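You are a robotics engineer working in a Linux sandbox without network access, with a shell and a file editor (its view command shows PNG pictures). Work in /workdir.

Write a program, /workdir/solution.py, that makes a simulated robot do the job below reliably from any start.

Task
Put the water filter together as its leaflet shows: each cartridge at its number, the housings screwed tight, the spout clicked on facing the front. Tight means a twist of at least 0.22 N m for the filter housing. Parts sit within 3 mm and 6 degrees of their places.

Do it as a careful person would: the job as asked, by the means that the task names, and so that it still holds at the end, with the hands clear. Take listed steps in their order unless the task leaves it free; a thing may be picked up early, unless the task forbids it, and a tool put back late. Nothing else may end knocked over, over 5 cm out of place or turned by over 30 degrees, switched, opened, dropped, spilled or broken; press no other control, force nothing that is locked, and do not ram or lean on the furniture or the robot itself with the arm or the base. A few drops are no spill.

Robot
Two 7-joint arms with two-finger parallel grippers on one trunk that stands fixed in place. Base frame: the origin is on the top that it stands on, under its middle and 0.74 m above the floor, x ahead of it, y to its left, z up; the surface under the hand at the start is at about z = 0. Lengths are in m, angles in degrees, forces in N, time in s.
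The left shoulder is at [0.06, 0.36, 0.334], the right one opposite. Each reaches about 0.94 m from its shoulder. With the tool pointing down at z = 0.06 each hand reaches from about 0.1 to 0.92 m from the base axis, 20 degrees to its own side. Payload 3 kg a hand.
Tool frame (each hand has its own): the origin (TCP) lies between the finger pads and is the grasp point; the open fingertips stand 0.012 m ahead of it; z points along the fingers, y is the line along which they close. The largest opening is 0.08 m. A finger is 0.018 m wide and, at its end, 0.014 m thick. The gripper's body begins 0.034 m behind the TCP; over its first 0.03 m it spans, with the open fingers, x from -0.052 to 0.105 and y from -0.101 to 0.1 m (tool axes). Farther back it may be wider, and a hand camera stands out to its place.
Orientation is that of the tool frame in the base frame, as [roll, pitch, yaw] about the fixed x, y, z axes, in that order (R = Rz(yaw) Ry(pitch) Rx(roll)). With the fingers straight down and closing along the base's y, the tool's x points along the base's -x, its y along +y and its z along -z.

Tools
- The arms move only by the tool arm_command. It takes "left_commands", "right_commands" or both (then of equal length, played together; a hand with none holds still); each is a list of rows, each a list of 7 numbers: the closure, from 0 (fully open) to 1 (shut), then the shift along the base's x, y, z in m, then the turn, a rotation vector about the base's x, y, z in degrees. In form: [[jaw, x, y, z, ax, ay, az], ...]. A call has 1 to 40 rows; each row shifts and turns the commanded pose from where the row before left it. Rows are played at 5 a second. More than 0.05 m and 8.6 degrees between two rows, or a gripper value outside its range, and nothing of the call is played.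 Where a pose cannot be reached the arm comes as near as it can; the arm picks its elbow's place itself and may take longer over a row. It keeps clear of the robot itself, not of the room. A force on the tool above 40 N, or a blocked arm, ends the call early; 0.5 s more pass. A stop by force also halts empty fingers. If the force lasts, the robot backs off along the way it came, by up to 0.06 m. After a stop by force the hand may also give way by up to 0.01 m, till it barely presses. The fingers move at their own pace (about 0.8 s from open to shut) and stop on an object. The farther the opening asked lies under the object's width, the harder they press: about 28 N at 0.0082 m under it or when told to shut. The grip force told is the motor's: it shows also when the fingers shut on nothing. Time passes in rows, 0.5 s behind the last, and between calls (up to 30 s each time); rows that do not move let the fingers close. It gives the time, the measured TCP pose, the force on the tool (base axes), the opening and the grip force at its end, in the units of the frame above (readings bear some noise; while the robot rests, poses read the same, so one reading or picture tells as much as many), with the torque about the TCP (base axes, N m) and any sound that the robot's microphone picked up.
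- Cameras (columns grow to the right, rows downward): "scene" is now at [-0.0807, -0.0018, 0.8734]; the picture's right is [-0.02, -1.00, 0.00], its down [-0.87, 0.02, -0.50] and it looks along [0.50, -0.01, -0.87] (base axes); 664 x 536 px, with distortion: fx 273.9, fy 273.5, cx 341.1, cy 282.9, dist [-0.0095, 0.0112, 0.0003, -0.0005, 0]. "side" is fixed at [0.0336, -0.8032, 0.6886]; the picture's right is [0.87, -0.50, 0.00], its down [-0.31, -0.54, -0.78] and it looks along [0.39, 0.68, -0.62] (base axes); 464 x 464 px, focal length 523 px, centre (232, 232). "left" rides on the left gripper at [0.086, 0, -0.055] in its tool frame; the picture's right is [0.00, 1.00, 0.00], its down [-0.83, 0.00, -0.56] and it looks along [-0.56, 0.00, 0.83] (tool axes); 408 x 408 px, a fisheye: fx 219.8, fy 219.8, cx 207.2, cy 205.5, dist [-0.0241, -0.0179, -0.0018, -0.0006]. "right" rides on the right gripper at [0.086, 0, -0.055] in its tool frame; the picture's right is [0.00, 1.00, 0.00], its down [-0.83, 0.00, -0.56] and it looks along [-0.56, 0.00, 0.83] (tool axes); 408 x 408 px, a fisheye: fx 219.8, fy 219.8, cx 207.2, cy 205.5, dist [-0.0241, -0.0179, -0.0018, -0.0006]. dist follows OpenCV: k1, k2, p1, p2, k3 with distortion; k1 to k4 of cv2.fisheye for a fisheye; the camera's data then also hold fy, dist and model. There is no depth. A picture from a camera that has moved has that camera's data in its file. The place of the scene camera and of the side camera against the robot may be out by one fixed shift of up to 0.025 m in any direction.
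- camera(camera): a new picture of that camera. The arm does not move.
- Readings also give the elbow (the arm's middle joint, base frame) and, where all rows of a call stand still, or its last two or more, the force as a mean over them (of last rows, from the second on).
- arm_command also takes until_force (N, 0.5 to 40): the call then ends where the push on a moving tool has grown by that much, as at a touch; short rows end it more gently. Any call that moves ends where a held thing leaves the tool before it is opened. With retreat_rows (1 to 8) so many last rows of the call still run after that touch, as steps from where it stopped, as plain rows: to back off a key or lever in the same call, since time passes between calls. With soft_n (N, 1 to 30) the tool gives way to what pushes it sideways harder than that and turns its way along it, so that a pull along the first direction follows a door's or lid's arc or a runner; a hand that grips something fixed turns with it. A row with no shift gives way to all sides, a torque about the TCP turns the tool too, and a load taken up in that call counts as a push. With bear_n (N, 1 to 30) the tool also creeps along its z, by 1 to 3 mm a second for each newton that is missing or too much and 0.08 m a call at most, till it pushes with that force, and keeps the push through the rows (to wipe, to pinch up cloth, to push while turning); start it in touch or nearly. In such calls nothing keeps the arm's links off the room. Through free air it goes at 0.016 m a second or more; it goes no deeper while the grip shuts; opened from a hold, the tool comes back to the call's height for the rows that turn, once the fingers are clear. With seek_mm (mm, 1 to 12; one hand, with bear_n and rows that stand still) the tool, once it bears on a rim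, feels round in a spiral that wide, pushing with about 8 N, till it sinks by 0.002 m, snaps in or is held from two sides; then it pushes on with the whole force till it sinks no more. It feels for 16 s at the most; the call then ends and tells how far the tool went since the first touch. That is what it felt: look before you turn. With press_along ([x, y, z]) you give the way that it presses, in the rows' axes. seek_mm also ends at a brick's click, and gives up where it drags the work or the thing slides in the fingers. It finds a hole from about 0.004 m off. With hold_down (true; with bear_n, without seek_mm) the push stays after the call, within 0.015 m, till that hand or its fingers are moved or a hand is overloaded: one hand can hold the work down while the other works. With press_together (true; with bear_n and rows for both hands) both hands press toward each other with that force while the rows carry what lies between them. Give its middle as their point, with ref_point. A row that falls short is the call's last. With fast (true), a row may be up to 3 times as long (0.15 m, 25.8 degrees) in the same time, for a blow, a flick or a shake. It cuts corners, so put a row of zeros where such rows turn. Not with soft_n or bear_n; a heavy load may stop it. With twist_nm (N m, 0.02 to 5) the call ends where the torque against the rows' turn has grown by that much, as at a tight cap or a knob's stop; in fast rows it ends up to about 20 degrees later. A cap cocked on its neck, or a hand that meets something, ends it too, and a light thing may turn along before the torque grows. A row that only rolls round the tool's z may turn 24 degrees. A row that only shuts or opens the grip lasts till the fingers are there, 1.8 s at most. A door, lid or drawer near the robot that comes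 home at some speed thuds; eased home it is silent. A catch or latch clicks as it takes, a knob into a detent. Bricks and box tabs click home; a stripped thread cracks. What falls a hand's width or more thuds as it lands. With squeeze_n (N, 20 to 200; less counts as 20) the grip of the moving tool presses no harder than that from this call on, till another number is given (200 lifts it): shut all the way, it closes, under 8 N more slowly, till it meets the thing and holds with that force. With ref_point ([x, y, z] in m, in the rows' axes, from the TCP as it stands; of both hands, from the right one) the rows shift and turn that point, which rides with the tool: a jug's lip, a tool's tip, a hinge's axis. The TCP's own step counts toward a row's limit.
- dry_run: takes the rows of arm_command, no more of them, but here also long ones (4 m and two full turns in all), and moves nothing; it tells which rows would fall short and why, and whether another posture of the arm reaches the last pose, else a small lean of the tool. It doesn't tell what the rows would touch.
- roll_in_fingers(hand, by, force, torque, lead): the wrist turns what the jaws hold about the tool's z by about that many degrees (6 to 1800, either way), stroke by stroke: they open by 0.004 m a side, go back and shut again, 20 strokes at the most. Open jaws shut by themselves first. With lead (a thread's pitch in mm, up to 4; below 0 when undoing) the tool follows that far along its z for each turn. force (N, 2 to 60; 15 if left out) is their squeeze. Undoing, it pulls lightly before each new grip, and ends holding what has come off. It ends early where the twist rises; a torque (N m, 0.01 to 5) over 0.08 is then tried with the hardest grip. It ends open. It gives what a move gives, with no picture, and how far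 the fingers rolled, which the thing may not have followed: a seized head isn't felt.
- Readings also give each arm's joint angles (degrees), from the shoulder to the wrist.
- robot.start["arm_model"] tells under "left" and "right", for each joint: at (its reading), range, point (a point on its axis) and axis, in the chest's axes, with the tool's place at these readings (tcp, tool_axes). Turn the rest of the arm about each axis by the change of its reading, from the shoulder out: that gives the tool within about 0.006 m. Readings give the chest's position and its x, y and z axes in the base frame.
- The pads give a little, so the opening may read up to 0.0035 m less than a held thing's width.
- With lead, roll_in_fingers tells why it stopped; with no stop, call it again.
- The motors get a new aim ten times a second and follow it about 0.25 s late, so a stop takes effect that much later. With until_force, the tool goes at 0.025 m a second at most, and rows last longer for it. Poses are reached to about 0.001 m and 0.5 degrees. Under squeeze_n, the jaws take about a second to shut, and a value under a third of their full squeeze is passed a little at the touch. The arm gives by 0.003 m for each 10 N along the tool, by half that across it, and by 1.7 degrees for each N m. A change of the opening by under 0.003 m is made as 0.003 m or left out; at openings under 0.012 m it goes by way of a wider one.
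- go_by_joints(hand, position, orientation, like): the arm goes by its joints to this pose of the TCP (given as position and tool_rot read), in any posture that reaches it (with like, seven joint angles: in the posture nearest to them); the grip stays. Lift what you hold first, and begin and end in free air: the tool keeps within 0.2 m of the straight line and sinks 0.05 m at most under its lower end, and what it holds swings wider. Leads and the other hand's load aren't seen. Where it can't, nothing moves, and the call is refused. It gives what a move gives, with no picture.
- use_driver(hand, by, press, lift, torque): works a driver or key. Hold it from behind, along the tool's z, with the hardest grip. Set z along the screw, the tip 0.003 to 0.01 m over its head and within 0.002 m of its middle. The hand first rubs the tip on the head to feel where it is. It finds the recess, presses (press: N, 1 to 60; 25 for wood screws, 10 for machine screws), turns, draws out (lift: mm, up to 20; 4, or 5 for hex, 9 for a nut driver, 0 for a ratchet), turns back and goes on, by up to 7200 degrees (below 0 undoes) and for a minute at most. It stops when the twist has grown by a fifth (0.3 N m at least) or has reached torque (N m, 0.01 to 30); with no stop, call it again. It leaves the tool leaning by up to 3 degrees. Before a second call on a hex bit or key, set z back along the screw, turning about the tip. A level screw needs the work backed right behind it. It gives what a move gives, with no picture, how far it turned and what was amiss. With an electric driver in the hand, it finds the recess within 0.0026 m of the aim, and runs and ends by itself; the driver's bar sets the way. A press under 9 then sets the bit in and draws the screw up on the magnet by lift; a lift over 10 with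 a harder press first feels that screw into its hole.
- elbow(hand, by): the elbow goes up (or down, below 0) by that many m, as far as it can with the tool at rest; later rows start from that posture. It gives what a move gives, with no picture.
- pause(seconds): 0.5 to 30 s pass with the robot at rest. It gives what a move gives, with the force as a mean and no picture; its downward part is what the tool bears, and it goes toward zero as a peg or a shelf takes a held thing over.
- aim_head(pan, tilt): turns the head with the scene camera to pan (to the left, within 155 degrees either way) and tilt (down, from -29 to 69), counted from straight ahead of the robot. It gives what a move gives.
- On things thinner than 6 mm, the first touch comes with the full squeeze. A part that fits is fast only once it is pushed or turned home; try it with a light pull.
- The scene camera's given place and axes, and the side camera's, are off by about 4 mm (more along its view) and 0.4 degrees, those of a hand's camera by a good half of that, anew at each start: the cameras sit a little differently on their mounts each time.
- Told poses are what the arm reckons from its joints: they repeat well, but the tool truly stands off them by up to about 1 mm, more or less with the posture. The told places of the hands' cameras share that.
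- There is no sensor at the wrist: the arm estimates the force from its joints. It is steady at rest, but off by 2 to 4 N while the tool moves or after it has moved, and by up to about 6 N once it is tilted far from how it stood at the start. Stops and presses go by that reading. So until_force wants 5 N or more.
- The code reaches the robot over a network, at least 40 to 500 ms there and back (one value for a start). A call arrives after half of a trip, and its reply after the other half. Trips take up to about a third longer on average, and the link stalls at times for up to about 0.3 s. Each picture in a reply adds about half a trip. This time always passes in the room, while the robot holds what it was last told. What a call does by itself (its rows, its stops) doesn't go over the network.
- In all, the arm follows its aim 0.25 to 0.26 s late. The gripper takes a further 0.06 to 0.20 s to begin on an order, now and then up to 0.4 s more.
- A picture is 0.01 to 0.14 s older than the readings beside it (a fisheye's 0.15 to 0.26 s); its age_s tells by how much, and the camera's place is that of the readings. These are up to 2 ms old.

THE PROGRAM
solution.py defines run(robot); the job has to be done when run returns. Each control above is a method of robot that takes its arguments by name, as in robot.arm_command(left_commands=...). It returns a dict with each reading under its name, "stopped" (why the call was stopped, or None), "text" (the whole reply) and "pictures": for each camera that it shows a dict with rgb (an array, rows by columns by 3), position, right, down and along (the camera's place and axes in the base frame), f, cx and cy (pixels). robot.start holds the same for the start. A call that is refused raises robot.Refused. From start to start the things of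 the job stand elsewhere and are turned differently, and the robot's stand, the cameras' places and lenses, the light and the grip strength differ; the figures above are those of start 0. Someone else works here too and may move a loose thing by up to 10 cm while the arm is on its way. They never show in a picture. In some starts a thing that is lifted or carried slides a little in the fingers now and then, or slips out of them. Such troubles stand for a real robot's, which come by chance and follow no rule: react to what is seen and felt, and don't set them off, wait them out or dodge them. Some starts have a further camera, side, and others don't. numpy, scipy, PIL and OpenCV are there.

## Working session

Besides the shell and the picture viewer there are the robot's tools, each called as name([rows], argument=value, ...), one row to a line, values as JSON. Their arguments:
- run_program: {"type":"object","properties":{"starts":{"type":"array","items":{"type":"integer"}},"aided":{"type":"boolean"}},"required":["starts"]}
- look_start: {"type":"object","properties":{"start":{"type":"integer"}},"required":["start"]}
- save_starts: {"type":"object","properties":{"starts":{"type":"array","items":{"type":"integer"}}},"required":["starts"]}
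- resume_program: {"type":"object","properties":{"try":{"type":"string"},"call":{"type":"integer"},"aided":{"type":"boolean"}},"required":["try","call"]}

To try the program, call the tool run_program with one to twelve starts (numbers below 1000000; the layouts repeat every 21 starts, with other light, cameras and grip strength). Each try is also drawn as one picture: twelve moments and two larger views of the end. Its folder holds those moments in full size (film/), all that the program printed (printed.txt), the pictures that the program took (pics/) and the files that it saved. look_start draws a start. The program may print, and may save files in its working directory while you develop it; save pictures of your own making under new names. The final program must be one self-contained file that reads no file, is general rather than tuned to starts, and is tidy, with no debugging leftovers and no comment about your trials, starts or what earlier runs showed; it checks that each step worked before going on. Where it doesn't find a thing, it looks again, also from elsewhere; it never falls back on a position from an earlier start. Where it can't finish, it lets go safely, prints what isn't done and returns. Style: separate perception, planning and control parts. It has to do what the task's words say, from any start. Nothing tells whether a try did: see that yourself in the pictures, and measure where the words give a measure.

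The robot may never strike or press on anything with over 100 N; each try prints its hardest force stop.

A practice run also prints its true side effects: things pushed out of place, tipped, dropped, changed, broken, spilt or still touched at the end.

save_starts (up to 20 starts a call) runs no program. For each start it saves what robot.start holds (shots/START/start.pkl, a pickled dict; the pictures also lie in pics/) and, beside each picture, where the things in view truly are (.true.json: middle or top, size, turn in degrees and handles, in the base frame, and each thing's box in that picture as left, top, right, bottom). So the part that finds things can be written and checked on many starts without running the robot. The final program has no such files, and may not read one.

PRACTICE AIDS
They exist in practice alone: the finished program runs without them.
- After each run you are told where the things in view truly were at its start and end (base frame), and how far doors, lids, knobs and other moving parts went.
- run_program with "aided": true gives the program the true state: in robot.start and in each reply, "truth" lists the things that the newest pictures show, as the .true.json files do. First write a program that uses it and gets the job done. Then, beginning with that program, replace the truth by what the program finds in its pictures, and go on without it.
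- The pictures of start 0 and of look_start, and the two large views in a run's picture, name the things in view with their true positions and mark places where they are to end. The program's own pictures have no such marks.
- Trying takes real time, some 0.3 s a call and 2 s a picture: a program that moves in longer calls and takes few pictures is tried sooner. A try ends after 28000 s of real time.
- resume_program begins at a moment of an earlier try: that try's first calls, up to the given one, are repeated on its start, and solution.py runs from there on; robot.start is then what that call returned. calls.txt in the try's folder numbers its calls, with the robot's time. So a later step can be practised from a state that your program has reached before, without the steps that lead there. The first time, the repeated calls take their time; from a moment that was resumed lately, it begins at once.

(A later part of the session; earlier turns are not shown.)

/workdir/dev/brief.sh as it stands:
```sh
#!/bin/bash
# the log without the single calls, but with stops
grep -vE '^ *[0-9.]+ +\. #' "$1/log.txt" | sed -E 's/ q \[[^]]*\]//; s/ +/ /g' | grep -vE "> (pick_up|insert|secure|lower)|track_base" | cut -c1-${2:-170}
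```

```bash
cd /workdir && sed -n 1,330p src/e_planning.py
```

```text
# ======================================================================================
# Planning
# ======================================================================================

CLUTTER_TOP = 0.115
CORNER_FROM_BASE, NEAREST_CORNER = (0.46, -0.85), (0.72, -0.72)
LIFT = 0.15
CARRYING_HEIGHT = 0.17
SHOVES = ((0.06, 0), (0.06, 30), (0.06, -30), (0.04, 30), (0.04, -30))
PAD_TIP, PAD_HALF_WIDTH, FINGER_THICKNESS = 0.012, 0.009, 0.014
STEEPEST, LEAST_GAP = -0.33, 0.002
CAUTIONS = (1.0, 0.7, 0.45)
UPRIGHT, LYING, INVERTED = 0, 90, 180
MEETING_POINT = (0.45, 0.0, 0.4)
SPINS = [turn(Z, yaw) for yaw in range(0, 360, 15)]
JOINT_WEIGHTS = np.array([1.0, 1.0, 1.0, 1.0, 0.8, 0.6, 0.35])
READY = np.array([10.0, -20.0, 0.0, 125.0, 0.0, 75.0, -45.0])


def grip_width(kind):
    return {RING: 2 * RING_WALL, SPOUT: 0.022}.get(kind, 2 * kind.radius)


def grip_opening(kind):
    return grip_width(kind) + 2 * {RING: 0.0045, SPOUT: 0.008}.get(kind, 0.009)


class Grip:
    """A way to hold a part: the tool's pose in the part's frame, and a cost."""

    def __init__(self, kind, tool, cost=0.0):
        self.kind, self.tool, self.cost = kind, tool, cost
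        self.hand_balls = np.vstack([HAND_BALLS, finger_balls(grip_opening(kind))])
        self.load_balls = load_balls(Thing(kind, inverse(tool)))

    @property
    def needs_handover(self):
        """Whether a cap is held by its open end. Too flat to be turned over on the table, it has to change hands."""
        return self.kind is CAP and self.tool[2, 2] > 0.5

    @property
    def spares_tube(self):
        """Whether the hand gets into this grip on the spout, and shuts, without touching the tube."""
        way = self.hand_balls[:, :3] - np.linspace(0, 0.06, 9)[:, None, None] * Z
        shut = finger_balls(grip_width(SPOUT))
        return ((nearest_surface(SPOUT.solids, carry(self.tool, way)) - self.hand_balls[:, 3]).min() > 0.002
                and (nearest_surface(SPOUT.solids[2:], carry(self.tool, shut[:, :3])) - shut[:, 3]).min() > 0.0025)


def grip_across(kind, height, yaw, tilt, depth=0.003, cost=0.0):
    """The pads meet the part's axis at that height, `depth` ahead of the TCP."""
    return Grip(kind, shift(0, 0, height) @ pointing_down(yaw, tilt) @ shift(0, 0, -depth), cost)


def pad_drop(tilt, depth):
    """How far the lowest corner of a tilted pad lies under the point of contact."""
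    return (PAD_TIP - depth) * np.cos(np.radians(tilt)) + PAD_HALF_WIDTH * abs(np.sin(np.radians(tilt)))


@functools.cache
def upright_grips(kind):
    """Grips on a standing part; those of a round part may be spun about its axis."""
    tilts = (0, 15, -15, 28, -28, 38, -38, 48, -48)
    if kind is RING:
        depth = PAD_TIP - RING_WALL + 0.0005
        return [Grip(RING, shift(0, side * RING_RADIUS, 0.0005 + pad_drop(tilt, depth)) @ pointing_down(0, tilt)
                     @ shift(np.sign(tilt) * 0.005, 0, -depth), 12 * abs(tilt))
                for tilt in (0, 12, -12, 24, -24, 36, -36) for side in (1, -1)]
    if kind is CAP:
        return [grip_across(CAP, 0.0025 + pad_drop(tilt, 0.0065), 0, tilt, 0.0065, 4 * abs(tilt)) for tilt in tilts]
    if kind is SPOUT:
        slants = (0.047, 0), (0.047, 25), (0.047, -25), (0.04, 25), (0.04, 40), (0.047, -40), (0.03, 45), (0.03, -45)
        out_of_sight = {yaw: 500 * (abs(yaw) > 90) for yaw in range(-180, 180, 15)}
        grips = [grip_across(SPOUT, height, yaw, tilt, 0.005, 2 * abs(tilt) + 2 * abs(yaw % 180 - 90) + cost)
                 for height, tilt in slants for yaw, cost in out_of_sight.items()]
        return [grip for grip in grips if grip.spares_tube]
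    return [grip_across(kind, kind.height - 0.016, 0, tilt, cost=4 * abs(tilt)) for tilt in tilts]


def lying_grips(part):
    """Grips across a part that lies on its side, clear of what it lies on. The slanted ones serve to stand it up."""
    kind, upward = part.kind, heading(part.pose[2, :2])
    depth = {SPOUT: 0.0075, CAP: 0.0065}.get(kind, 0.003)

    def height(tilt):
        if kind is CAP:
            return 0.0025 + pad_drop(tilt, depth)
        if kind is SPOUT:
            return 0.03 if tilt < 60 else 0.036
        return kind.height - 0.018 if tilt < 70 else 0.55 * kind.height if tilt < 130 else 0.02

    costs = {tilt: 3 * abs(tilt - 45) for tilt in (45, 35, 28, 55, 66)} | {90: 0, 75: 60, 108: 60, 125: 120, 138: 180}
    grips = [grip_across(kind, height(tilt), upward + yaw + roll, side * tilt, depth, cost + 8 * abs(roll))
             for tilt, cost in costs.items() for yaw, side in ((0, 1), (180, -1)) for roll in (0, 9, -9, 18, -18)]
    tips = np.array(rectangle(0, 0, PAD_TIP, 2 * PAD_HALF_WIDTH, grip_opening(kind) + 2 * FINGER_THICKNESS))
    grips = [grip for grip in grips if carry(part.pose @ grip.tool, tips)[:, 2].min() > part.floor + 0.0005]
    return [grip for grip in grips if kind is not SPOUT or grip.spares_tube]


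def grips_on(part):
    if part.lean > 135:
        return [Grip(part.kind, part.kind.inverted @ grip.tool, grip.cost) for grip in upright_grips(part.kind)]
    return upright_grips(part.kind) if part.lean < 45 else lying_grips(part)


def table_gap(tool):
    """How far the gripper's body stays above the table, less a reserve."""
    return (carry(tool, HAND_BALLS[:, :3])[:, 2] - HAND_BALLS[:, 3]).min() - 0.003


def is_usable(tool, play=0.0):
    """Whether the hand can work in that pose, also if it comes out tilted by so much more."""
    tilted = (tool @ turn(Y, tilt) for tilt in {play, -play})
    return all(each[2, 2] < STEEPEST and table_gap(each) > LEAST_GAP for each in tilted)


def resting_poses(grip, lean, play=0.0):
    """Poses over the origin in which a part can be stood up, laid down or stood on its head from that grip."""
    kind = grip.kind
    as_held = kind.lying @ turn(Z, -heading(grip.tool[:2, 2]))
    lying = LYING_SPOUTS if kind is SPOUT else [as_held]
    stances = {UPRIGHT: [np.eye(4)], LYING: lying, INVERTED: [kind.inverted]}[lean]
    if lean == LYING and kind is SPOUT and not any(is_usable(stance @ grip.tool, play) for stance in stances):
        stances = [shift(0, 0, -Thing(kind, as_held).floor) @ as_held]
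    return [spin @ stance for stance in stances if is_usable(stance @ grip.tool, play) for spin in SPINS]


def grips_to_rest(part, lean):
    """The grips on a part from which it can be put down with that lean, even if it turns a little in the fingers."""
    return [grip for grip in grips_on(part) if resting_poses(grip, lean, play=3.0)]


class Reach:
    """A tool pose at work with the straight ways in and out, and once planned the arm and its posture to start from."""

    def __init__(self, tool, way_in, way_out, hand_balls, cost=0.0, grip=None, part=None, target=None):
        self.tool, self.way_in, self.way_out, self.hand_balls, self.cost = tool, way_in, way_out, hand_balls, cost
        self.grip, self.part, self.target = grip, part, target
        self.hand = self.joints = None


def back_way(tool, rise):
    """The way back along the fingers that rises by so much."""
    return tool[:3, 2] * rise / tool[2, 2]


def spun(pose, kind):
    return [pose @ spin for spin in SPINS] if kind.symmetric else [pose]


def pick_reaches(part, grips):
    poses = [part.pose] if 45 < part.lean < 135 else spun(part.pose, part.kind)
    tools = [(grip, pose @ grip.tool) for grip, pose in itertools.product(grips, poses)]
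    return [Reach(tool, back_way(tool, LIFT), back_way(tool, LIFT), grip.hand_balls, grip.cost, grip, part)
            for grip, tool in tools if is_usable(tool)]


def place_reaches(grip, targets):
    """Ways to set the held part straight down at one of the target poses."""
    tools = [(target, target @ grip.tool) for target in targets]
    return [Reach(tool, (CARRYING_HEIGHT - target[2, 3]) * Z, back_way(tool, max(0.07, LIFT + PAD_TIP - tool[2, 3])),
                  grip.hand_balls, grip=grip, target=target) for target, tool in tools if is_usable(tool)]


def meeting_reaches(grip, targets):
    """Ways along the fingers to a part that is in mid-air at one of the target poses."""
    tools = [(target, target @ grip.tool) for target in targets]
    return [Reach(tool, -0.12 * tool[:3, 2], -0.12 * tool[:3, 2], grip.hand_balls, target=target)
            for target, tool in tools]


def bare_reaches(tools, opening, rise):
    """Ways for the empty hand straight down to one of the tool poses."""
    balls = np.vstack([HAND_BALLS, finger_balls(opening)])
    return [Reach(tool, rise * Z, rise * Z, balls, cost) for tool, cost in tools]


def shoving_reaches(part):
    """Ways for the shut fingertips to come down beside a part, or behind it on the deck, and to shove it along."""
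    balls, reaches, backs = np.vstack([HAND_BALLS, finger_balls(0.0)]), [], np.arange(0.12, 0, -0.002)
    levels = max(part.floor + 0.004, part.middle[2] - 0.012), DECK + 0.004
    quarters, tilts = (0, 90, 180, 270), (0, 12, -12, 25, -25, 38)
    choices = itertools.product(quarters, (0, 0.33, -0.33), levels, quarters, tilts)
    for side, off_middle, level, yaw, tilt in choices:
        course = heading(part.pose[:2, 2]) + side
        ahead, across = turn(Z, course)[:3, :2].T
        aim = part.middle + across * off_middle * (part.kind.height if side % 180 else part.kind.radius)
        tool = shift(*aim[:2], level + pad_drop(tilt, 0)) @ pointing_down(course + yaw, tilt)
        gaps = part.distance(carry(tool, balls[:, :3]) - backs[:, None, None] * ahead) - balls[:, 3]
        first = np.argmax(gaps.min(1) < 0.004)
        if first and gaps[first, :len(HAND_BALLS)].min() > 0.008:
            tool = shift(-backs[first - 1] * ahead) @ tool
            cost = 4 * abs(tilt) + 200 * abs(off_middle) + yaw % 180
            reaches += [Reach(tool, back_way(tool, LIFT), far * turn(Z, course + slant)[:3, 0], balls,
                              cost + 2 * abs(slant), part=part) for far, slant in SHOVES]
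    return reaches


def lookout(hand, side, turn_count=0):
    """A tool pose high above the table from which the hand's camera sees much of it; each turn has other ones."""
    x, yaw, tilt = ((0.46, 0, 22), (0.36, 25, 5), (0.52, -20, 30), (0.4, 0, 10))[turn_count % 4]
    sign = 1 if hand == "left" else -1
    return shift(x, sign * side, 0.36) @ pointing_down(sign * yaw, tilt)


def base_lookouts(base, arm):
    """Tool poses close above the base from which the camera sees it from three sides."""
    ahead = heading(base.middle - arm.shoulder)
    return [base.pose @ shift(*at, 0.18) @ pointing_down(ahead + yaw) for at, yaw in zip(NECKS, (45, -25, -95))]


def close_lookouts(point):
    """For each of three sides, tool poses that give the camera a close, slanted view of the table under a point."""
    return [[shift(*point[:2], 0.22) @ pointing_down(side + yaw) @ shift(0.04, 0, 0) for yaw in (-30, 0, 30)]
            for side in (-120, 0, 120)]


def effort(start, end):
    return length((end - start) * JOINT_WEIGHTS)


class Workspace:
    """What one arm has to keep clear of while the other stands still, and the ways through it."""

    def __init__(self, hand, arms, postures, things, caution=1.0):
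        other = OTHER[hand]
        self.hand, self.arm, self.now, self.things, self.caution = hand, arms[hand], postures[hand], things, caution
        self.pedestals = [self.arm.pedestal, arms[other].pedestal]
        middles, self.other_radii = arms[other].placed_balls(postures[other], COARSE_HAND)
        self.other_middles = middles[0]
        self.corner = things[0].pose[:2, 3] + CORNER_FROM_BASE if things else NEAREST_CORNER
        self.random = np.random.default_rng(0)

    def room_gap(self, middles, radii):
        """The least distance from the things, and from the foot of the head's post, for each set of balls."""
        gaps = np.full(middles.shape[:2], 0.06)
        low = middles[..., 2] - radii < 0.33
        if low.any():
            gaps[low] = nearest_surface(self.things + POST, middles[low]) - np.broadcast_to(radii, low.shape)[low]
        return gaps.min(1)

    def robot_slack(self, middles, radii):
        """By how much each posture keeps the distances that the robot wants from itself."""
        def between(first, second, second_radii):
            squares = length(first)[..., None] ** 2 + length(second)[..., None, :] ** 2 \
                - 2 * first @ np.swapaxes(second, -1, -2)
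            return (np.sqrt(np.maximum(squares, 0)) - second_radii).min(-1)

        links = len(self.arm.balls)
        outer, hand = slice(21, None), slice(links, None)
        walls = np.minimum(self.corner[0] - middles[:, 10:, 0], middles[:, 10:, 1] - self.corner[1])
        from_other_arm = between(middles[:, 10:], self.other_middles, self.other_radii)
        slack = [nearest_surface(self.pedestals, middles[:, 10:]) - radii[10:] - 0.043 * self.caution,
                 nearest_surface(POST, middles[:, 10:]) - radii[10:] - 0.025 * self.caution + 0.008,
                 from_other_arm - radii[10:] - 0.05 - 0.035 * self.caution,
                 between(middles[:, outer], middles[:, :10], radii[:10]) - radii[outer] - 0.005,
                 between(middles[:, hand], middles[:, :21], radii[:21]) - radii[hand] - 0.025 * self.caution,
                 middles[:, 5:25, 2] - radii[5:25] - 0.06,
                 walls - radii[10:] - 0.02 * self.caution]
        return np.concatenate(slack, axis=1).min(1)

    def travel_slack(self, joints, tool_balls):
        middles, radii = self.arm.placed_balls(joints, np.vstack([COARSE_HAND, tool_balls]))
        height = (middles[:, 5:, 2] - radii[5:]).min(1) - CLUTTER_TOP
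        return np.c_[self.robot_slack(middles, radii), self.room_gap(middles, radii) - 0.02, height]

    def straight(self, start, goal, tool_balls, least):
        joints = np.linspace(start, goal, int(np.abs(goal - start).max() / 2) + 2)
        return all((self.travel_slack(part, tool_balls) >= least).all() for part in (joints[::5], joints))

    def route(self, goal, tool_balls):
        """Postures to pass through, by straight moves of the joints, from the present one to the goal."""
        least = np.minimum(0, self.travel_slack([self.now, goal], tool_balls).min(0) - 0.003)

        def leg(start, end):
            if self.straight(start, end, tool_balls, least):
                return [end]
            spread = np.linspace(4, 35, 150)[:, None] / JOINT_WEIGHTS * self.random.normal(size=(150, 7))
            vias = start + self.random.uniform(0.15, 0.85, (150, 1)) * (end - start) + spread
            vias = np.clip(vias, self.arm.low + 8, self.arm.high - 8)
            vias = vias[(self.travel_slack(vias, tool_balls) > (0.005, 0.005, 0.04)).all(1)]
            for via in sorted(vias, key=lambda via: effort(start, via) + effort(via, end))[:25]:
                if self.straight(start, via, tool_balls, least) and self.straight(via, end, tool_balls, least):
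                    return [via, end]
            return None

        raised = self.arm.solve(shift(0, 0, 0.12) @ self.arm.tool_poses([self.now, goal]), [self.now, goal])[0]
        for middles in ([], raised, [READY], [raised[0], READY, raised[1]],
                        [(READY + goal) / 2], [(READY + self.now) / 2]):
            stops = [self.now, *middles, goal]
            legs = list(itertools.takewhile(bool, map(leg, stops, stops[1:])))
            if len(legs) > len(middles):
                return sum(legs, [])
        return None

    def hand_gaps(self, reaches):
        """The least distance from everything, on the ways of each reach, of the open hand and of what it picks up."""
        def gaps_along(shares, way, balls):
            middles = np.concatenate([carry(reach.tool, balls(reach)[:, :3]) + np.outer(shares, way(reach))[:, None]
                                      for reach in reaches])
            return self.room_gap(middles, balls(reaches[0])[:, 3]).reshape(len(reaches), -1).min(1)

        way_in, way_out, hand_balls = map(operator.attrgetter, ("way_in", "way_out", "hand_balls"))
        part, grip, load = reaches[0].part, reaches[0].grip, operator.attrgetter("grip.load_balls")
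        lowest = 0.02 if part and grip and part.kind is RING else 0
        gaps = gaps_along((lowest, 0.08, 0.16, 0.3, 0.5, 0.75, 1), way_out, hand_balls)
        if part and grip:
            gaps = np.minimum(gaps, gaps_along(np.linspace(0.1, 0.8, 6), way_out, load) + 0.005)
        elif part:
            gaps = np.minimum(gaps, gaps_along(np.linspace(0.15, 1, 6), way_in, hand_balls))
        return np.minimum(gaps, [table_gap(reach.tool) for reach in reaches])

    def follow(self, joints, tools, ways, balls):
        """Postures at the ends of straight ways from the tool poses, and the least slack on each."""
        slack, links = np.full(len(joints), np.inf), len(self.arm.balls)
        for share in (0, 0.2, 0.45, 0.7, 1):
            goals = tools.copy()
            goals[:, :3, 3] += share * ways
            joints, reached = self.arm.solve(goals, joints, rounds=8, margin=-9)
            middles, radii = self.arm.placed_balls(joints, balls)
            limits = np.minimum(joints - self.arm.low, self.arm.high - joints).min(1)
            slack = np.min([slack, self.robot_slack(middles, radii), (limits - 3) * 0.003, np.where(reached, 1, -1),
                            self.room_gap(middles[:, :links], radii[:links]) - 0.015], axis=0)
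        return joints, slack

    def workable(self, reaches, guesses=5, wanted=8):
        """The cheapest of the reaches that the arm can make, each with its posture, best first."""
        gaps = self.hand_gaps(reaches) if reaches else np.zeros(0)
        clear = np.flatnonzero(gaps >= LEAST_GAP)
        if not len(clear):
```

```bash
cd /workdir && sed -n 330,600p src/e_planning.py
```

```text
        if not len(clear):
            return []
        index = np.repeat(clear, guesses + 2)
        starts = self.random.uniform(self.arm.low, self.arm.high, (len(clear), guesses + 2, 7))
        starts[:, :, 1:4] = (0, 0, 130) + 0.6 * (starts[:, :, 1:4] - (0, 0, 90))
        starts[:, 0], starts[:, 1, :6] = self.now, READY[:6]
        tools, ways_in, ways_out, costs = (np.array([getattr(reaches[i], name) for i in index])
                                           for name in ("tool", "way_in", "way_out", "cost"))
        halfway = tools.copy()
        halfway[:, :3, 3] += ways_in / 2
        joints, reached = self.arm.solve(halfway, starts.reshape(-1, 7))
        costs = costs + 0.5 * effort(self.now, joints) + effort(READY, joints)
        costs += 12000 * np.maximum(0, 0.014 - gaps[index])
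        order = [k for k in np.argsort(costs) if reached[k]]
        balls, options = np.vstack([COARSE_HAND, reaches[0].hand_balls[len(HAND_BALLS)::2]]), []
        while order and len(options) < wanted:
            batch, order = order[:5 * wanted + 10], order[5 * wanted + 10:]
            entry, slack_in = self.follow(joints[batch], tools[batch], ways_in[batch], balls)
            _, slack_out = self.follow(joints[batch], tools[batch], ways_out[batch], balls)
            for k, slack, posture in zip(batch, np.minimum(slack_in, slack_out), entry):
                if slack > 0:
                    option = copy.copy(reaches[index[k]])
                    option.hand, option.joints = self.hand, posture
                    option.cost = costs[k] + 3000 * max(0, 0.02 - slack)
                    options.append(option)
        return sorted(options, key=lambda option: option.cost)

    def free_roll(self, reach):
        """How far the last joint alone can turn the tool clockwise at the end of a reach, less a reserve."""
        arm = self.arm
        joints = arm.solve(reach.tool, reach.joints)[0] + np.outer(np.arange(0, 320, 10), arm.roll_sense * np.eye(7)[6])
        slack = self.robot_slack(*arm.placed_balls(joints, COARSE_HAND))
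        in_range = (joints[:, 6] > arm.low[6] + 5) & (joints[:, 6] < arm.high[6] - 5)
        return 10 * np.argmin(np.r_[(slack > 0) & in_range, False]) - 45


def fits(kind, seat):
    return seat is not None and seat.kind is kind


def by_preference(plans):
    """Plans paired with degrees of caution: a longer way round is better than the closest squeeze."""
    return [*itertools.product(plans, CAUTIONS[:-1]), *itertools.product(plans, CAUTIONS[-1:])]


def cheapest(reaches):
    return min(filter(None, reaches), key=lambda reach: reach.cost, default=None)


class Planner:
    """Chooses the part, the arm, the grip and the posture for each move. The arm that is not in use is parked."""

    def __init__(self, scene, hands):
        self.scene, self.hands, self.failed, self.barred, self.seatings = scene, hands, [], [], {}
        self.arms = {name: hand.arm for name, hand in hands.items()}
        self.parking = {name: arm.solve(lookout(name, 0.42), READY)[0][0] for name, arm in self.arms.items()}

    def workspace(self, hand, caution, ignored=()):
        things = [thing for thing in self.scene.things() if thing not in ignored]
        return Workspace(hand, self.arms, {**self.parking, hand: self.hands[hand].joints}, things, caution)

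    def route(self, hand, goal):
        postures = {name: each.joints for name, each in self.hands.items()}
        load = self.hands[hand].load
        balls = np.vstack([finger_balls(self.hands[hand].gap)] + ([load_balls(load)] if load else []))
        for caution in CAUTIONS:
            route = Workspace(hand, self.arms, postures, self.scene.things(), caution).route(goal, balls)
            if route:
                return route
        raise Barred(f"there is no clear way for the {hand} arm")

    def best(self, hand, reaches, caution, ignored=()):
        """The cheapest of the reaches that can be made. Those like one that has failed cost more or are left out."""
        def like(reach, others):
            return [other for other in others
                    if other.hand == hand and length(reach.tool[:3, 3] - other.tool[:3, 3]) < 0.03]

        reaches = [copy.copy(reach) for reach in reaches if not like(reach, self.barred)]
        for reach in reaches:
            for failed in like(reach, self.failed):
                reach.cost += 300 * ramp(length(step_between(reach.tool, failed.tool)[3:]), 60, 10)
        return cheapest(self.workspace(hand, caution, ignored).workable(reaches))

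    def best_of_both(self, reaches):
        found = (cheapest(self.best(hand, reaches, caution) for hand in HANDS) for caution in CAUTIONS)
        return next(filter(None, found), None)

    def out_of_the_way(self, part):
        """A part and the rest under it do not count as obstacles to picking it up."""
        return [part] + [thing for thing in self.scene.fixtures if thing.kind is REST and part.rests_on(thing)]

    def is_clear(self, reach):
        ignored = self.out_of_the_way(reach.part) if reach.part else ()
        return self.workspace(reach.hand, 1.0, ignored).hand_gaps([reach])[0] > 0

    def seat_targets(self, seat):
        return spun(shift(0, 0, seat.entry + 0.004 if seat.kind is RING else 0) @ self.scene.place_of(seat), seat.kind)

    def seating(self, hand, grip, seat, caution):
        if grip.needs_handover:
            hand, grip = OTHER[hand], upright_grips(CAP)[0]
        key = hand, grip.tool.tobytes(), caution
        if key not in self.seatings:
            self.seatings[key] = self.best(hand, place_reaches(grip, self.seat_targets(seat)), caution)
        return self.seatings[key]

    def picking(self, hand, part, grips, caution, ignored=()):
        return self.best(hand, pick_reaches(part, grips), caution, self.out_of_the_way(part) + list(ignored))

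    def direct_pick(self, part, seat, caution, ignored=()):
        """The best way to pick a part up in a grip in which it can be seated."""
        picks = []
        for hand in HANDS:
            grips = [copy.copy(grip) for grip in grips_on(part) if self.seating(hand, grip, seat, caution)]
            for grip in grips:
                grip.cost += self.seating(hand, grip, seat, caution).cost
            picks.append(self.picking(hand, part, grips, caution, ignored))
        return cheapest(picks)

    def room_at(self, spots, part):
        """How far spots are from all but a part, and from where the arms cannot work."""
        wall = self.scene.base.pose[0, 3] + CORNER_FROM_BASE[0]
        return np.min([nearest_surface(self.scene.things(but=part) + POST, spots), wall - spots[:, 0] - 0.12,
                       nearest_surface([arm.pedestal for arm in self.arms.values()], spots) - 0.08], axis=0)

    def spot_costs(self, spots, part):
        return 0.15 * length(spots - self.scene.base.middle) - np.minimum(self.room_at(spots, part), 0.12)

    def free_spots(self, part):
        """Roomy places for a part on the table near the base, best first."""
        spots, chosen = grid(np.arange(0.16, 0.6, 0.02), np.arange(-0.5, 0.51, 0.02), 0.01), []
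        spots = spots[self.room_at(spots, part) > 0.07]
        for spot in spots[np.argsort(self.spot_costs(spots, part))] * (1, 1, 0):
            if len(chosen) < 6 and all(length(spot - other) > 0.08 for other in chosen):
                chosen.append(spot)
        return chosen

    def leads_on(self, part, seat, caution, ignored):
        """Whether a part that rests there could be seated, or at least turned nearer to upright."""
        lean = LYING if part.lean > 135 else UPRIGHT
        picks = (self.picking(hand, part, grips_to_rest(part, lean), caution, ignored)
                 for hand in HANDS if part.lean > 45)
        return (any(pick and self.staging(pick.hand, pick.grip, None, caution, lean, part) for pick in picks)
                or bool(self.direct_pick(part, seat, caution, ignored)))

    def staging(self, hand, grip, seat, caution, lean, part=None):
        """A way to put a part down on a free spot; the one for the seat has to be of use there."""
        for spot in self.free_spots(part):
            reaches = place_reaches(grip, [shift(spot) @ pose for pose in resting_poses(grip, lean)])
            for _ in range(1 if lean != LYING and grip.kind.symmetric else 4):
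                reach = self.best(hand, reaches, caution, [part])
                if not reach:
                    break
                if not fits(grip.kind, seat) or self.leads_on(Thing(grip.kind, reach.target), seat, caution, [part]):
                    return reach
                reaches = [other for other in reaches if length(step_between(other.target, reach.target)[3:]) > 40]
        return None

    def staged_pick(self, part, seat, caution, lean=UPRIGHT):
        """The best way to pick a part up in a grip in which it can be put down elsewhere."""
        grips = {hand: grips_to_rest(part, lean) for hand in HANDS}
        for _ in range(8):
            pick = cheapest(self.picking(hand, part, grips[hand], caution) for hand in HANDS)
            if not pick or self.staging(pick.hand, pick.grip, seat, caution, lean, part):
                return pick
            grips[pick.hand].remove(pick.grip)
        return None

    def relaid_pick(self, part, seat, caution):
        """The same for a part that cannot be stood up from where it is, and is laid down another way first."""
        return self.staged_pick(part, seat, caution, LYING) if part.lean > 45 else None

    def clearing_pick(self, part, seat, caution):
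        """The best way to pick up a neighbour that keeps the hands from a part, alone or with others."""
        def free(*others):
            picks = (self.picking(hand, part, grips_to_rest(part, LYING), caution, others) for hand in HANDS)
            return self.leads_on(part, seat, caution, others) or part.lean > 45 and any(picks)

        neighbours = sorted((other for other in self.scene.loose if other is not part),
                            key=lambda other: length(other.middle - part.middle))[:3]
        if free() or not free(*neighbours):
            return None
        picks = (plan(other, seat, caution) for other in [*filter(free, neighbours), *neighbours]
                 for plan in (self.staged_pick, self.relaid_pick))
        return next(filter(None, picks), None)

    def shove_cost(self, part, way):
        """The less, the more room the hands would have once a part is shoved that way; None if that way is blocked."""
        others, skin = self.scene.things(but=part) + POST, carry(part.pose, part.kind.skin)
        path = skin + np.outer((0.1, 0.2, 0.4, 0.7, 1), way)[:, None]
        if nearest_surface(others, path).min() < min(nearest_surface(others, skin).min(), 0.003) - 0.003:
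            return None
        moved = Thing(part.kind, shift(way) @ part.pose)
        picks = pick_reaches(moved, grips_on(moved))
        gap = self.workspace(HANDS[0], 1.0, [part]).hand_gaps(picks).max() if picks else 0.0
        return 8000 * (self.spot_costs(moved.middle[None], part)[0] + 0.12) + 40000 * max(0.008 - gap, 0)

    def shoving(self, part):
        """The best way to shove a part a little way towards more room."""
        costs, reaches = {}, []
        for reach in shoving_reaches(part):
            way = tuple(reach.way_out.round(4))
            costs[way] = costs[way] if way in costs else self.shove_cost(part, reach.way_out)
            if costs[way] is not None:
                reach.cost += costs[way]
                reaches.append(reach)
        return cheapest(self.best(hand, reaches, CAUTIONS[-1], [part]) for hand in HANDS)

    def next_pick(self, seat):
        """The best way to get a part for a seat, or at least to get at it; one that lies on the base goes first."""
        parts, self.seatings = [part for part in self.scene.loose if part.kind is seat.kind], {}
        parts = [part for part in parts if part.floor > DECK - 0.005] or parts
        for plan, caution in by_preference((self.direct_pick, self.staged_pick, self.relaid_pick, self.clearing_pick)):
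            pick = cheapest(plan(part, seat, caution) for part in parts)
            if pick:
                return pick
        reach = cheapest(map(self.shoving, parts))
        if not reach:
            raise Lost(f"no {seat.kind.name} is within reach")
        return reach

    def next_place(self, hand, seat):
        """The way to seat what a hand holds, with True, or else to put it down on the table, with False."""
        grip, self.seatings = self.hands[hand].grip, {}
        for goal, caution in by_preference(["seated"] * fits(grip.kind, seat) + [UPRIGHT, LYING, INVERTED]):
            if goal == "seated":
                reach = self.seating(hand, grip, seat, caution)
            else:
                reach = self.staging(hand, grip, seat, caution, goal)
            if reach:
                return reach, goal == "seated"
        raise Setback(f"there is no place for the {grip.kind.name}")

    def meeting(self, hand):
        """Reaches for the hand that holds a cap and for the other, which takes it crosswise from the far end."""
        grip, facing = self.hands[hand].grip, shift(MEETING_POINT) @ turn(X, 90 if hand == "left" else -90)
        giving = self.best(hand, meeting_reaches(grip, [facing @ spin for spin in SPINS]), CAUTIONS[1])
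        targets = [giving.target @ turn(Z, heading(grip.tool[:2, 1]) + half) for half in (0, 180) if giving]
        taking = self.best(OTHER[hand], meeting_reaches(upright_grips(CAP)[0], targets), CAUTIONS[1])
        if not taking:
            raise Setback("the hands cannot meet")
        return giving, taking

    def screwing(self, point, opening):
        """An upright reach for a point, from which the wrist has the longest clockwise stroke, and that stroke."""
        tools = [(shift(point) @ spin @ pointing_down(0), 0) for spin in SPINS[::2]]
        for caution in CAUTIONS:
            found = []
            for hand in HANDS:
                space = self.workspace(hand, caution)
                for reach in space.workable(bare_reaches(tools, opening, 0.09), wanted=30):
                    stroke = space.free_roll(reach)
                    reach.cost += 300 * sum(failed.hand == hand for failed in self.failed[-2:])
                    found += [(reach.cost + 1e5 / stroke, reach, stroke)] if stroke > 50 else []
            if found:
                return min(found, key=lambda option: option[0])[1:]
        raise Setback("no hand can turn the housing")
```

```bash
cd /workdir && cat dev/q34.py && cat dev/events.sh && dev/brief.sh runs/051_start59 160 | tail -40
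```

```text
import sys; A=sys.argv[1:]; sys.argv=sys.argv[:1]
exec(open('/workdir/dev/plan_run.py').read())
for a in A:
    run,t,name=a.split(':'); run='runs/'+run; R=Run(run); i0=look_at(R,float(t)); idx=R.tagged('survey',R.by[i0]['survey']); del R
    R,sc,H,P=setup(run,idx[-1]); kind=KINDS[name.replace('_',' ')]; sc.fallen={kind}; sc.find_parts([R.view(i) for i in idx],[])
    mine=[p for p in sc.loose if p.kind is kind]; part=max(mine,key=lambda p:p.lean); sc.loose=[p for p in sc.loose if p.kind is not kind or p is part]
    seat=[s for s in SEATS if s not in sc.filled and s.kind is kind][0]
    print(a,'in base',carry(inverse(sc.base.pose),part.middle)*1e3,'lean %.0f head %.0f'%(part.lean,heading(part.pose[:2,2])))
    for k in range(4):
        t0=time.time()
        try: r=P.next_pick(seat)
        except Setback as e: print('  ',e); break
        if not r.grip: print('   shove',sh(r),'from part',(r.tool[:3,3]-part.middle)*1e3,'way',r.way_out*1e3,'%.0fs'%(time.time()-t0)); break
        h=H[r.hand]; h.joints=r.joints; sc.loose.remove(r.part); h.load=Thing(r.part.kind,inverse(r.grip.tool))
        try: p,seated=P.next_place(r.hand,seat)
        except Setback as e: print('  ',sh(r),e); break
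        print('  ',r.part.kind.name,sh(r),'->',sh(p),'seated' if seated else 'lean %.0f'%Thing(kind,p.target).lean,'%.0fs'%(time.time()-t0)); h.load=None; h.joints=P.parking[r.hand]
        if seated: break
        sc.loose.append(Thing(r.part.kind,p.target)); part=sc.loose[-1]; P.failed.append(p)
    del R
#!/bin/bash
# setbacks and outcomes only
for r in "$@"; do echo "== $r"; grep -E "^ *[0-9.]+ +((ring|cartridge|cap|housing) [123]|spout|Stopped|Not done|Clearing up|The water)[:  ]|Traceback|Error|heard.*(thud|crack)" $r/log.txt | grep -v "^ *[0-9.]* *[>=]" | sed -E "s/ +/ /g; s/stopped( in row [0-9]+)? \((left|right) hand\): //; s/; the commanded.*//; s/^( [0-9.]+) \. (#[0-9]+).*(thud|crack).*/\1 \2 \3/" | cut -c1-${W:-150}; done
 spout at [ 574.6 -101.6 9.6] lean 94.0 yaw 127.4 | err [-13.4 17.4 -27.4] true tilt 95 yaw 13.0 (13.0s)
2085.2 spout: no spout is within reach
2085.2 > recover 
2085.2 > survey 
2114.1 = find_parts 
 base at [267.8 7.8 30. ] lean 0.0 yaw -0.4 | err [-1.2 0.8 0. ] true tilt 0 yaw 0.0
 leaflet at [487. 108.5 132.5] lean 0.0 yaw -3.5 | err [-97. 7.5 -0.5] true tilt 0 yaw -4.0
 rest at [331.6 242.2 9. ] lean 0.0 yaw 3.0 | err [-0.4 -0.8 0. ] true tilt 0 yaw 3.0
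 spout at [ 570.9 -101.8 9.6] lean 94.0 yaw 127.4 | err [-17.1 17.2 -27.4] true tilt 95 yaw 13.0 (11.3s)
2114.1 spout: no spout is within reach
2114.1 > recover 
2114.1 > survey 
2141.4 = find_parts 
 base at [269.2 4.6 30. ] lean 0.0 yaw -0.2 | err [ 0.2 -2.4 0. ] true tilt 0 yaw 0.0
 leaflet at [488.5 106.7 132.5] lean 0.0 yaw -3.3 | err [-95.5 5.7 -0.5] true tilt 0 yaw -4.0
 rest at [331.1 240.8 9. ] lean 0.0 yaw 3.3 | err [-0.9 -2.2 0. ] true tilt 0 yaw 3.0
 spout at [ 552.9 -122.1 31.5] lean 0.0 yaw -16.3 | err [-35.1 -3.1 -5.5] true tilt 95 yaw 13.0 (11.6s)
2156.9 = find_parts 
 base at [269.2 6.4 30. ] lean 0.0 yaw -0.3 | err [ 0.2 -0.6 0. ] true tilt 0 yaw 0.0
 leaflet at [488.2 107.2 132.5] lean 0.0 yaw -3.7 | err [-95.8 6.2 -0.5] true tilt 0 yaw -4.0
 rest at [331.6 240.9 9. ] lean 0.0 yaw 3.4 | err [-0.4 -2.1 0. ] true tilt 0 yaw 3.0
 spout at [235.8 101.4 77.8] lean 95.2 yaw 142.8 | err [-352.2 220.4 40.8] true tilt 95 yaw 13.0 (70.8s)
2156.9 spout: no spout is within reach
2156.9 > recover 
2156.9 > survey 
2196.2 = find_parts 
 base at [268.9 6.6 30. ] lean 0.0 yaw -0.0 | err [-0.1 -0.4 0. ] true tilt 0 yaw 0.0
 leaflet at [488. 109.7 132.5] lean 0.0 yaw -3.6 | err [-96. 8.7 -0.5] true tilt 0 yaw -4.0
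 rest at [331.2 241.9 9. ] lean 0.0 yaw 3.0 | err [-0.8 -1.1 0. ] true tilt 0 yaw 3.0
 spout at [ 576. -100.8 9.6] lean 94.0 yaw 130.2 | err [-12. 18.2 -27.4] true tilt 95 yaw 13.0 (11.5s)
2209.8 = find_parts 
 base at [268.3 6.7 30. ] lean 0.0 yaw -0.1 | err [-0.7 -0.3 0. ] true tilt 0 yaw 0.0
 leaflet at [487.2 108.3 132.5] lean 0.0 yaw -3.8 | err [-96.8 7.3 -0.5] true tilt 0 yaw -4.0
 rest at [331.2 242.1 9. ] lean 0.0 yaw 3.1 | err [-0.8 -0.9 0. ] true tilt 0 yaw 3.0
 spout at [ 571.9 -102.4 9.6] lean 94.0 yaw 127.0 | err [-16.1 16.6 -27.4] true tilt 95 yaw 13.0 (11.9s)
2209.8 spout: no spout is within reach
2209.8 > recover 
2209.8 Stopped: Setback('spout could not be fitted')
2209.8 > finish 
2228.5 Not done: spout
```

```bash
cd /workdir && cat src/b_things.py
```

```text
# ======================================================================================
# Models of the things
# ======================================================================================

# Weights of red, green and blue under which a surface is brighter than what lies around it.
TONES = {"red": (1, -1, 0), "orange": (1, 0, -1), "wood": (1, 0, -1), "green": (-0.5, 1, -0.5), "blue": (-1, 0, 1),
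         "white": (0.33, 0.33, 0.33), "black": (-0.33, -0.33, -0.33), "steel": (0, 0, 0)}
OUTLINE = np.dtype([("point", float, 3), ("tangent", float, 3), ("radius", float), ("side", float),
                    ("tone", float, 3), ("silhouette", bool)])


def outline(points, tangents, colour, radius=0.0, sides=(1, -1), silhouette=True):
    """Samples of a curve, thickened by a radius, whose borders show as edges in a picture."""
    samples = np.zeros((len(sides), len(points)), OUTLINE)
    samples["point"], samples["tangent"], samples["radius"] = points, unit(np.asarray(tangents, float)), radius
    samples["side"], samples["tone"], samples["silhouette"] = np.array(sides)[:, None], TONES[colour], silhouette
    return samples.ravel()


def rim(radius, z, colour, rounding=0.0, at=(0.0, 0.0), count=32, **options):
    spokes = ring_of(count)
    return outline(spokes * (radius - rounding) + (*at, z), np.cross(Z, spokes), colour, rounding, **options)


def flanks(radius, bottom, top, colour, at=(0.0, 0.0)):
    count = max(2, round((top - bottom) / 0.005))
    return outline(np.linspace((*at, bottom), (*at, top), count), Z, colour, radius)


def border(corners, colour, spacing=0.005, closed=True, inset=0.003):
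    """The straight edges of a flat patch whose corners run anticlockwise as seen by the camera."""
    corners, edges = np.array(corners, float), []
    for start, end in zip(corners, np.roll(corners, -1, 0) if closed else corners[1:]):
        along, count = unit(end - start), max(2, round(np.linalg.norm(end - start) / spacing))
        points = np.linspace(start + inset * along, end - inset * along, count)
        edges.append(outline(points, along, colour, sides=(1,), silhouette=False))
    return np.concatenate(edges)


def rectangle(x, y, z, depth, width):
    return [(x + a * depth / 2, y + b * width / 2, z) for a, b in ((-1, -1), (1, -1), (1, 1), (-1, 1))]


def filling(radius, bottom, top, levels, at=(0.0, 0.0)):
    """Points inside an upright cylinder."""
    spokes = np.vstack([ring_of(6), np.zeros(3)]) * radius
    return np.vstack([spokes + (*at, z) for z in np.linspace(bottom, top, levels)])


def grid(xs, ys, z):
    return np.array([(x, y, z) for x in xs for y in ys])


class Kind:
    """What things of one sort have in common. The frame's origin is the middle of the foot, z points up."""

    def __init__(self, name, radius, height, solids, edges, colours, bounds=None, symmetric=True):
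        self.name, self.radius, self.height, self.symmetric = name, radius, height, symmetric
        self.solids, self.edges, self.colours = solids, np.concatenate(edges), colours
        self.bounds = Block(*(bounds or ((-radius, -radius, 0), (radius, radius, height))))
        self.middle = np.array([0, 0, height / 2])
        self.flesh = np.vstack([points for _, points, weight in colours if weight > 0])
        self.weight = sum(max(weight, 0) for _, _, weight in colours)
        self.skin = np.vstack([solid.skin() for solid in solids])
        self.lying = shift(0, 0, radius) @ turn(Y, 90) @ shift(-self.middle)
        self.inverted = shift(0, 0, height) @ turn(X, 180)


class Thing:
    def __init__(self, kind, pose):
        self.kind, self.pose = kind, pose

    @property
    def middle(self):
        return carry(self.pose, self.kind.middle)

    @property
    def lean(self):
        return angle_between(self.pose[:3, 2], Z)

    @property
    def floor(self):
        return carry(self.pose, self.kind.skin)[:, 2].min()

    @property
    def is_askew(self):
        return min(abs(self.lean - lean) for lean in (0, 90, SPOUT_LEAN, 180)) > 0.1

    def reversed(self):
        """The thing in the same place with its ends swapped."""
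        return Thing(self.kind, self.pose @ self.kind.inverted)

    def distance(self, points):
        local = carry(inverse(self.pose), points)
        distance = self.kind.bounds.distance(local)
        near = distance < 0.06
        if near.any():
            distance[near] = nearest_surface(self.kind.solids, local[near])
        return distance

    def rests_on(self, other):
        return other.distance(self.middle[None] * (1, 1, 0) + self.floor * Z)[0] < 0.008 < self.floor


DECK = 0.038
NECK_RADIUS, NECK_TOP, PEG_TOP = 0.0203, 0.054, 0.060
NECKS = [(0.0, 0.09), (0.0, 0.0), (0.0, -0.09)]
NIPPLE, NIPPLE_TOP = (0.0, -0.155), 0.052
BODY_MIDDLE = -0.022
LABEL_X = -0.0408
RING_RADIUS, RING_WALL = 0.0235, 0.0025
REST_TOP = 0.018
SPOUT_LEAN = 94
NUMBER_TOP = np.array([0.056, 0.058, 0.06, 0.062])
CAP_RIM, CAP_HOLLOW = (0.0182, 0.017), (0.016, 0.015, 0.0135)
LEAFLET_AXES = turn(Y, 27)[:3, :3]
SPOUT_TUBE = np.array([(-0.011, 0, 0.051), (-0.03, 0, 0.055), (-0.043, 0, 0.058), (-0.054, 0, 0.055),
                       (-0.058, 0, 0.049), (-0.06, 0, 0.04)])


def base_kind():
    """Its origin lies under the middle neck; the labels face -x."""
    raised = [Drum(NECK_RADIUS, DECK, NECK_TOP, at, bore=0.0175) for at in NECKS]
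    raised += [Drum(0.005, DECK, PEG_TOP, at) for at in NECKS] + [Drum(0.005, DECK, NIPPLE_TOP, NIPPLE)]
    low, high = (-0.055, BODY_MIDDLE - 0.16, 0), (0.055, BODY_MIDDLE + 0.16, DECK)
    inlet = Block((0.013, high[1], 0.012), (0.027, high[1] + 0.014, 0.026))
    edges = [border(rectangle(0, BODY_MIDDLE, DECK - 0.003, 0.1096, 0.3196), "white", 0.012, inset=0.01),
             border(rectangle(LABEL_X, NECKS[1][1], DECK, 0.0162, 0.0366), "green", 0.003),
             border(rectangle(LABEL_X, NECKS[2][1], DECK, 0.0162, 0.0366), "black", 0.003)]
    edges += [rim(0.0175, NECK_TOP, "black", at=at, sides=(1,), silhouette=False) for at in NECKS]
    colours = [("white", grid((0.045,), np.linspace(-0.17, 0.13, 11), DECK), 1),
               ("white", grid((-0.04, 0), (-0.172, -0.13, -0.045, 0.045, 0.128), DECK), 1),
               ("green", grid((LABEL_X,), NECKS[1][1] + np.array([-0.012, 0.012]), DECK), 0.5),
               ("white", grid((LABEL_X,), NECKS[2][1] + np.array([-0.013, 0.013]), DECK), -0.5),
               ("white", grid((-0.085, 0.085), np.linspace(-0.17, 0.13, 7), 0.02), -0.5)]
    return Kind("base", 0.19, PEG_TOP, [Block(low, high), inlet] + raised, edges, colours,
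                bounds=(low, (0.055, high[1] + 0.014, PEG_TOP)), symmetric=False)


def leaflet_kind():
    """Its origin is the middle of its lower edge; the printed face looks along -x."""
    def on_face(across, up):
        return grid((0,), across, 0) + up * LEAFLET_AXES[:, 2]

    solids = [Block((0, -0.21, 0), (0.012, 0.21, 0.297), LEAFLET_AXES), Block((0.12, -0.21, 0), (0.195, 0.21, 0.25))]
    corners = np.vstack([on_face((0.21,), 0.12), on_face((0.21, -0.21), 0), on_face((-0.21,), 0.12)])
    across = np.linspace(-0.195, 0.195, 9)
    colours = [("white", np.vstack([on_face(across, up) for up in (0.01, 0.04, 0.08)]), 1),
               ("white", grid((-0.02,), across, 0), -0.6), ("white", grid((0.0, 0.02), (-0.235, 0.235), 0), -0.4)]
    return Kind("leaflet", 0.22, 0.265, solids, [border(corners, "white", 0.015, closed=False, inset=0.01)], colours,
                bounds=((0, -0.21, 0), (0.195, 0.21, 0.265)), symmetric=False)


def rest_kind():
    solids = [Block((-0.105, -0.011, 0), (0.105, 0.011, REST_TOP))]
    solids += [Block((x - 0.008, -0.035, 0), (x + 0.008, 0.035, 0.008)) for x in (-0.095, 0.095)]
    colours = [("wood", grid(np.linspace(-0.1, 0.1, 17), (-0.005, 0.005), REST_TOP), 1),
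               ("wood", grid((-0.095, 0.095), (-0.028, 0.028), 0.006), 0.3)]
    return Kind("rest", 0.11, REST_TOP, solids, [border(rectangle(0, 0, REST_TOP, 0.21, 0.022), "wood", 0.01)], colours,
                bounds=((-0.105, -0.035, 0), (0.105, 0.035, REST_TOP)), symmetric=False)


def ring_kind():
    outer = RING_RADIUS + RING_WALL
    return Kind("ring", outer, 2 * RING_WALL, [Drum(outer, 0, 2 * RING_WALL, bore=RING_RADIUS - RING_WALL)],
                [rim(outer, RING_WALL, "red", RING_WALL, silhouette=False)],
                [("red", ring_of(24) * RING_RADIUS + RING_WALL * Z, 1)])


def cartridge_kind(number, colour):
    radius, height = 0.0168, 0.095
    side = "steel" if colour == "white" else colour
    edges = [flanks(radius, 0.004, height - 0.004, side), rim(radius, 0, side), rim(radius, height, colour)]
    edges += [rim(0.0065, z, "black", count=14, sides=(side,), silhouette=False) for z, side in ((height, 1), (0, -1))]
    around = np.vstack([ring_of(8) * 0.036 + z * Z for z in (0.01, height - 0.01)])
    colours = [(colour, filling(0.012, 0.006, height - 0.006, 6), 1), (colour, around, -0.8)]
    if colour == "white":
        colours.append((colour, ring_of(8) * 0.012 + height * Z, 1))
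    return Kind(f"cartridge {number}", radius, height, [Drum(radius, 0, height)], edges, colours)


def cap_kind():
    radius, height = 0.0197, 0.014
    edges = [flanks(radius, 0.003, height - 0.003, "orange"), rim(radius, 0, "orange"), rim(radius, height, "orange")]
    colours = [("orange", filling(0.016, 0.003, 0.011, 2), 1)]
    return Kind("cap", radius, height, [Drum(radius, 0, height)], edges, colours)


def housing_kind():
    radius, band, height = 0.026, 0.025, 0.104
    solids = [Drum(radius, 0, 0.012), Drum(0.0235, 0, height), Drum(band, 0.076, 0.1)]
    edges = [rim(radius, 0, "blue"), flanks(radius, 0.002, 0.01, "blue"), flanks(band, 0.079, 0.097, "blue"),
             rim(band, 0.076, "blue", sides=(1,), silhouette=False), rim(band, 0.1, "blue"), rim(0.022, height, "blue")]
    colours = [("blue", filling(0.02, 0.08, 0.098, 3), 1), ("blue", ring_of(10) * 0.0235 + 0.006 * Z, 0.5),
               ("glass", filling(0.016, 0.025, 0.06, 3), 0.5)]
    return Kind("housing", radius, height, solids, edges, colours)


def spout_kind():
    """Its tube points along -x."""
    solids = [Drum(0.0147, 0, 0.015), Drum(0.0108, 0, 0.063)]
    solids += [Rod(start, end, 0.00375) for start, end in zip(SPOUT_TUBE, SPOUT_TUBE[1:])]
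    tube = np.vstack([np.linspace(start, end, 3, endpoint=False) for start, end in zip(SPOUT_TUBE, SPOUT_TUBE[1:])])
    edges = [rim(0.0147, 0, "steel", count=14), flanks(0.0147, 0.002, 0.012, "steel"),
             flanks(0.0108, 0.03, 0.058, "steel"), outline(tube, np.gradient(tube, axis=0), "steel", 0.00375)]
    edges += [rim(radius, z, "steel", count=18, sides=(1,), silhouette=False)
              for radius, z in ((0.0145, 0.0147), (0.0082, 0.0628))]
    socket = [ring_of(7) * 0.011 + z * Z for z in (0.004, 0.012)]
    colours = [("steel", np.vstack(socket + [filling(0.007, 0.025, 0.058, 3)]), 1),
               ("steel", tube[2:], 1), ("steel", grid((0.035, -0.085), (-0.02, 0.02), 0.01), -0.5)]
    return Kind("spout", 0.015, 0.063, solids, edges, colours,
                bounds=((-0.064, -0.015, 0), (0.015, 0.015, 0.063)), symmetric=False)


BASE, LEAFLET, REST, RING, CAP, HOUSING, SPOUT = (
    base_kind(), leaflet_kind(), rest_kind(), ring_kind(), cap_kind(), housing_kind(), spout_kind())
SPOUT.lying = shift(0, 0, 0.0128) @ turn(Y, SPOUT_LEAN) @ shift(-SPOUT.middle)
LYING_SPOUTS = [SPOUT.lying @ turn(Z, roll) for roll in (97.5, -97.5)]
CARTRIDGES = [cartridge_kind(number + 1, colour) for number, colour in enumerate(("white", "green", "black"))]


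def load_balls(load):
    """Balls that cover a part, in the frame in which its pose is given."""
    kind = load.kind
    if kind is RING:
        balls = np.c_[ring_of(10) * RING_RADIUS + RING_WALL * Z, np.full(10, 0.004)]
    else:
        radius = min(0.45 * kind.radius, kind.height / 2)
        levels = np.linspace(radius, kind.height - radius, int(kind.height / 0.02) + 1)
        balls = np.vstack([np.c_[ring_of(6) * (kind.radius - radius) + z * Z, np.full(6, radius)] for z in levels])
    if kind is SPOUT:
        balls = np.vstack([balls, np.c_[SPOUT_TUBE, np.full(len(SPOUT_TUBE), 0.005)]])
    return np.c_[carry(load.pose, balls[:, :3]), balls[:, 3]]


class Seat:
    """Where a part belongs, in the base's frame, and from how far above it the part begins to engage."""

    def __init__(self, name, kind, at, floor, entry):
        self.name, self.kind, self.pose, self.entry = name, kind, shift(*at, floor), entry - floor


CARTRIDGE_TOP, CAP_TOP, THREAD_LENGTH, THREAD_PITCH = 0.133, 0.139, 0.009, 0.003
SEATS = ([Seat(f"ring {n}", RING, at, DECK, PEG_TOP) for n, at in enumerate(NECKS, 1)]
         + [Seat(kind.name, kind, at, DECK, PEG_TOP) for kind, at in zip(CARTRIDGES, NECKS)]
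         + [Seat(f"cap {n}", CAP, at, CAP_TOP - CAP.height, CARTRIDGE_TOP) for n, at in enumerate(NECKS, 1)]
         + [Seat(f"housing {n}", HOUSING, at, DECK + RING.height, CAP_TOP) for n, at in enumerate(NECKS, 1)]
         + [Seat("spout", SPOUT, NIPPLE, DECK, NIPPLE_TOP)])
```

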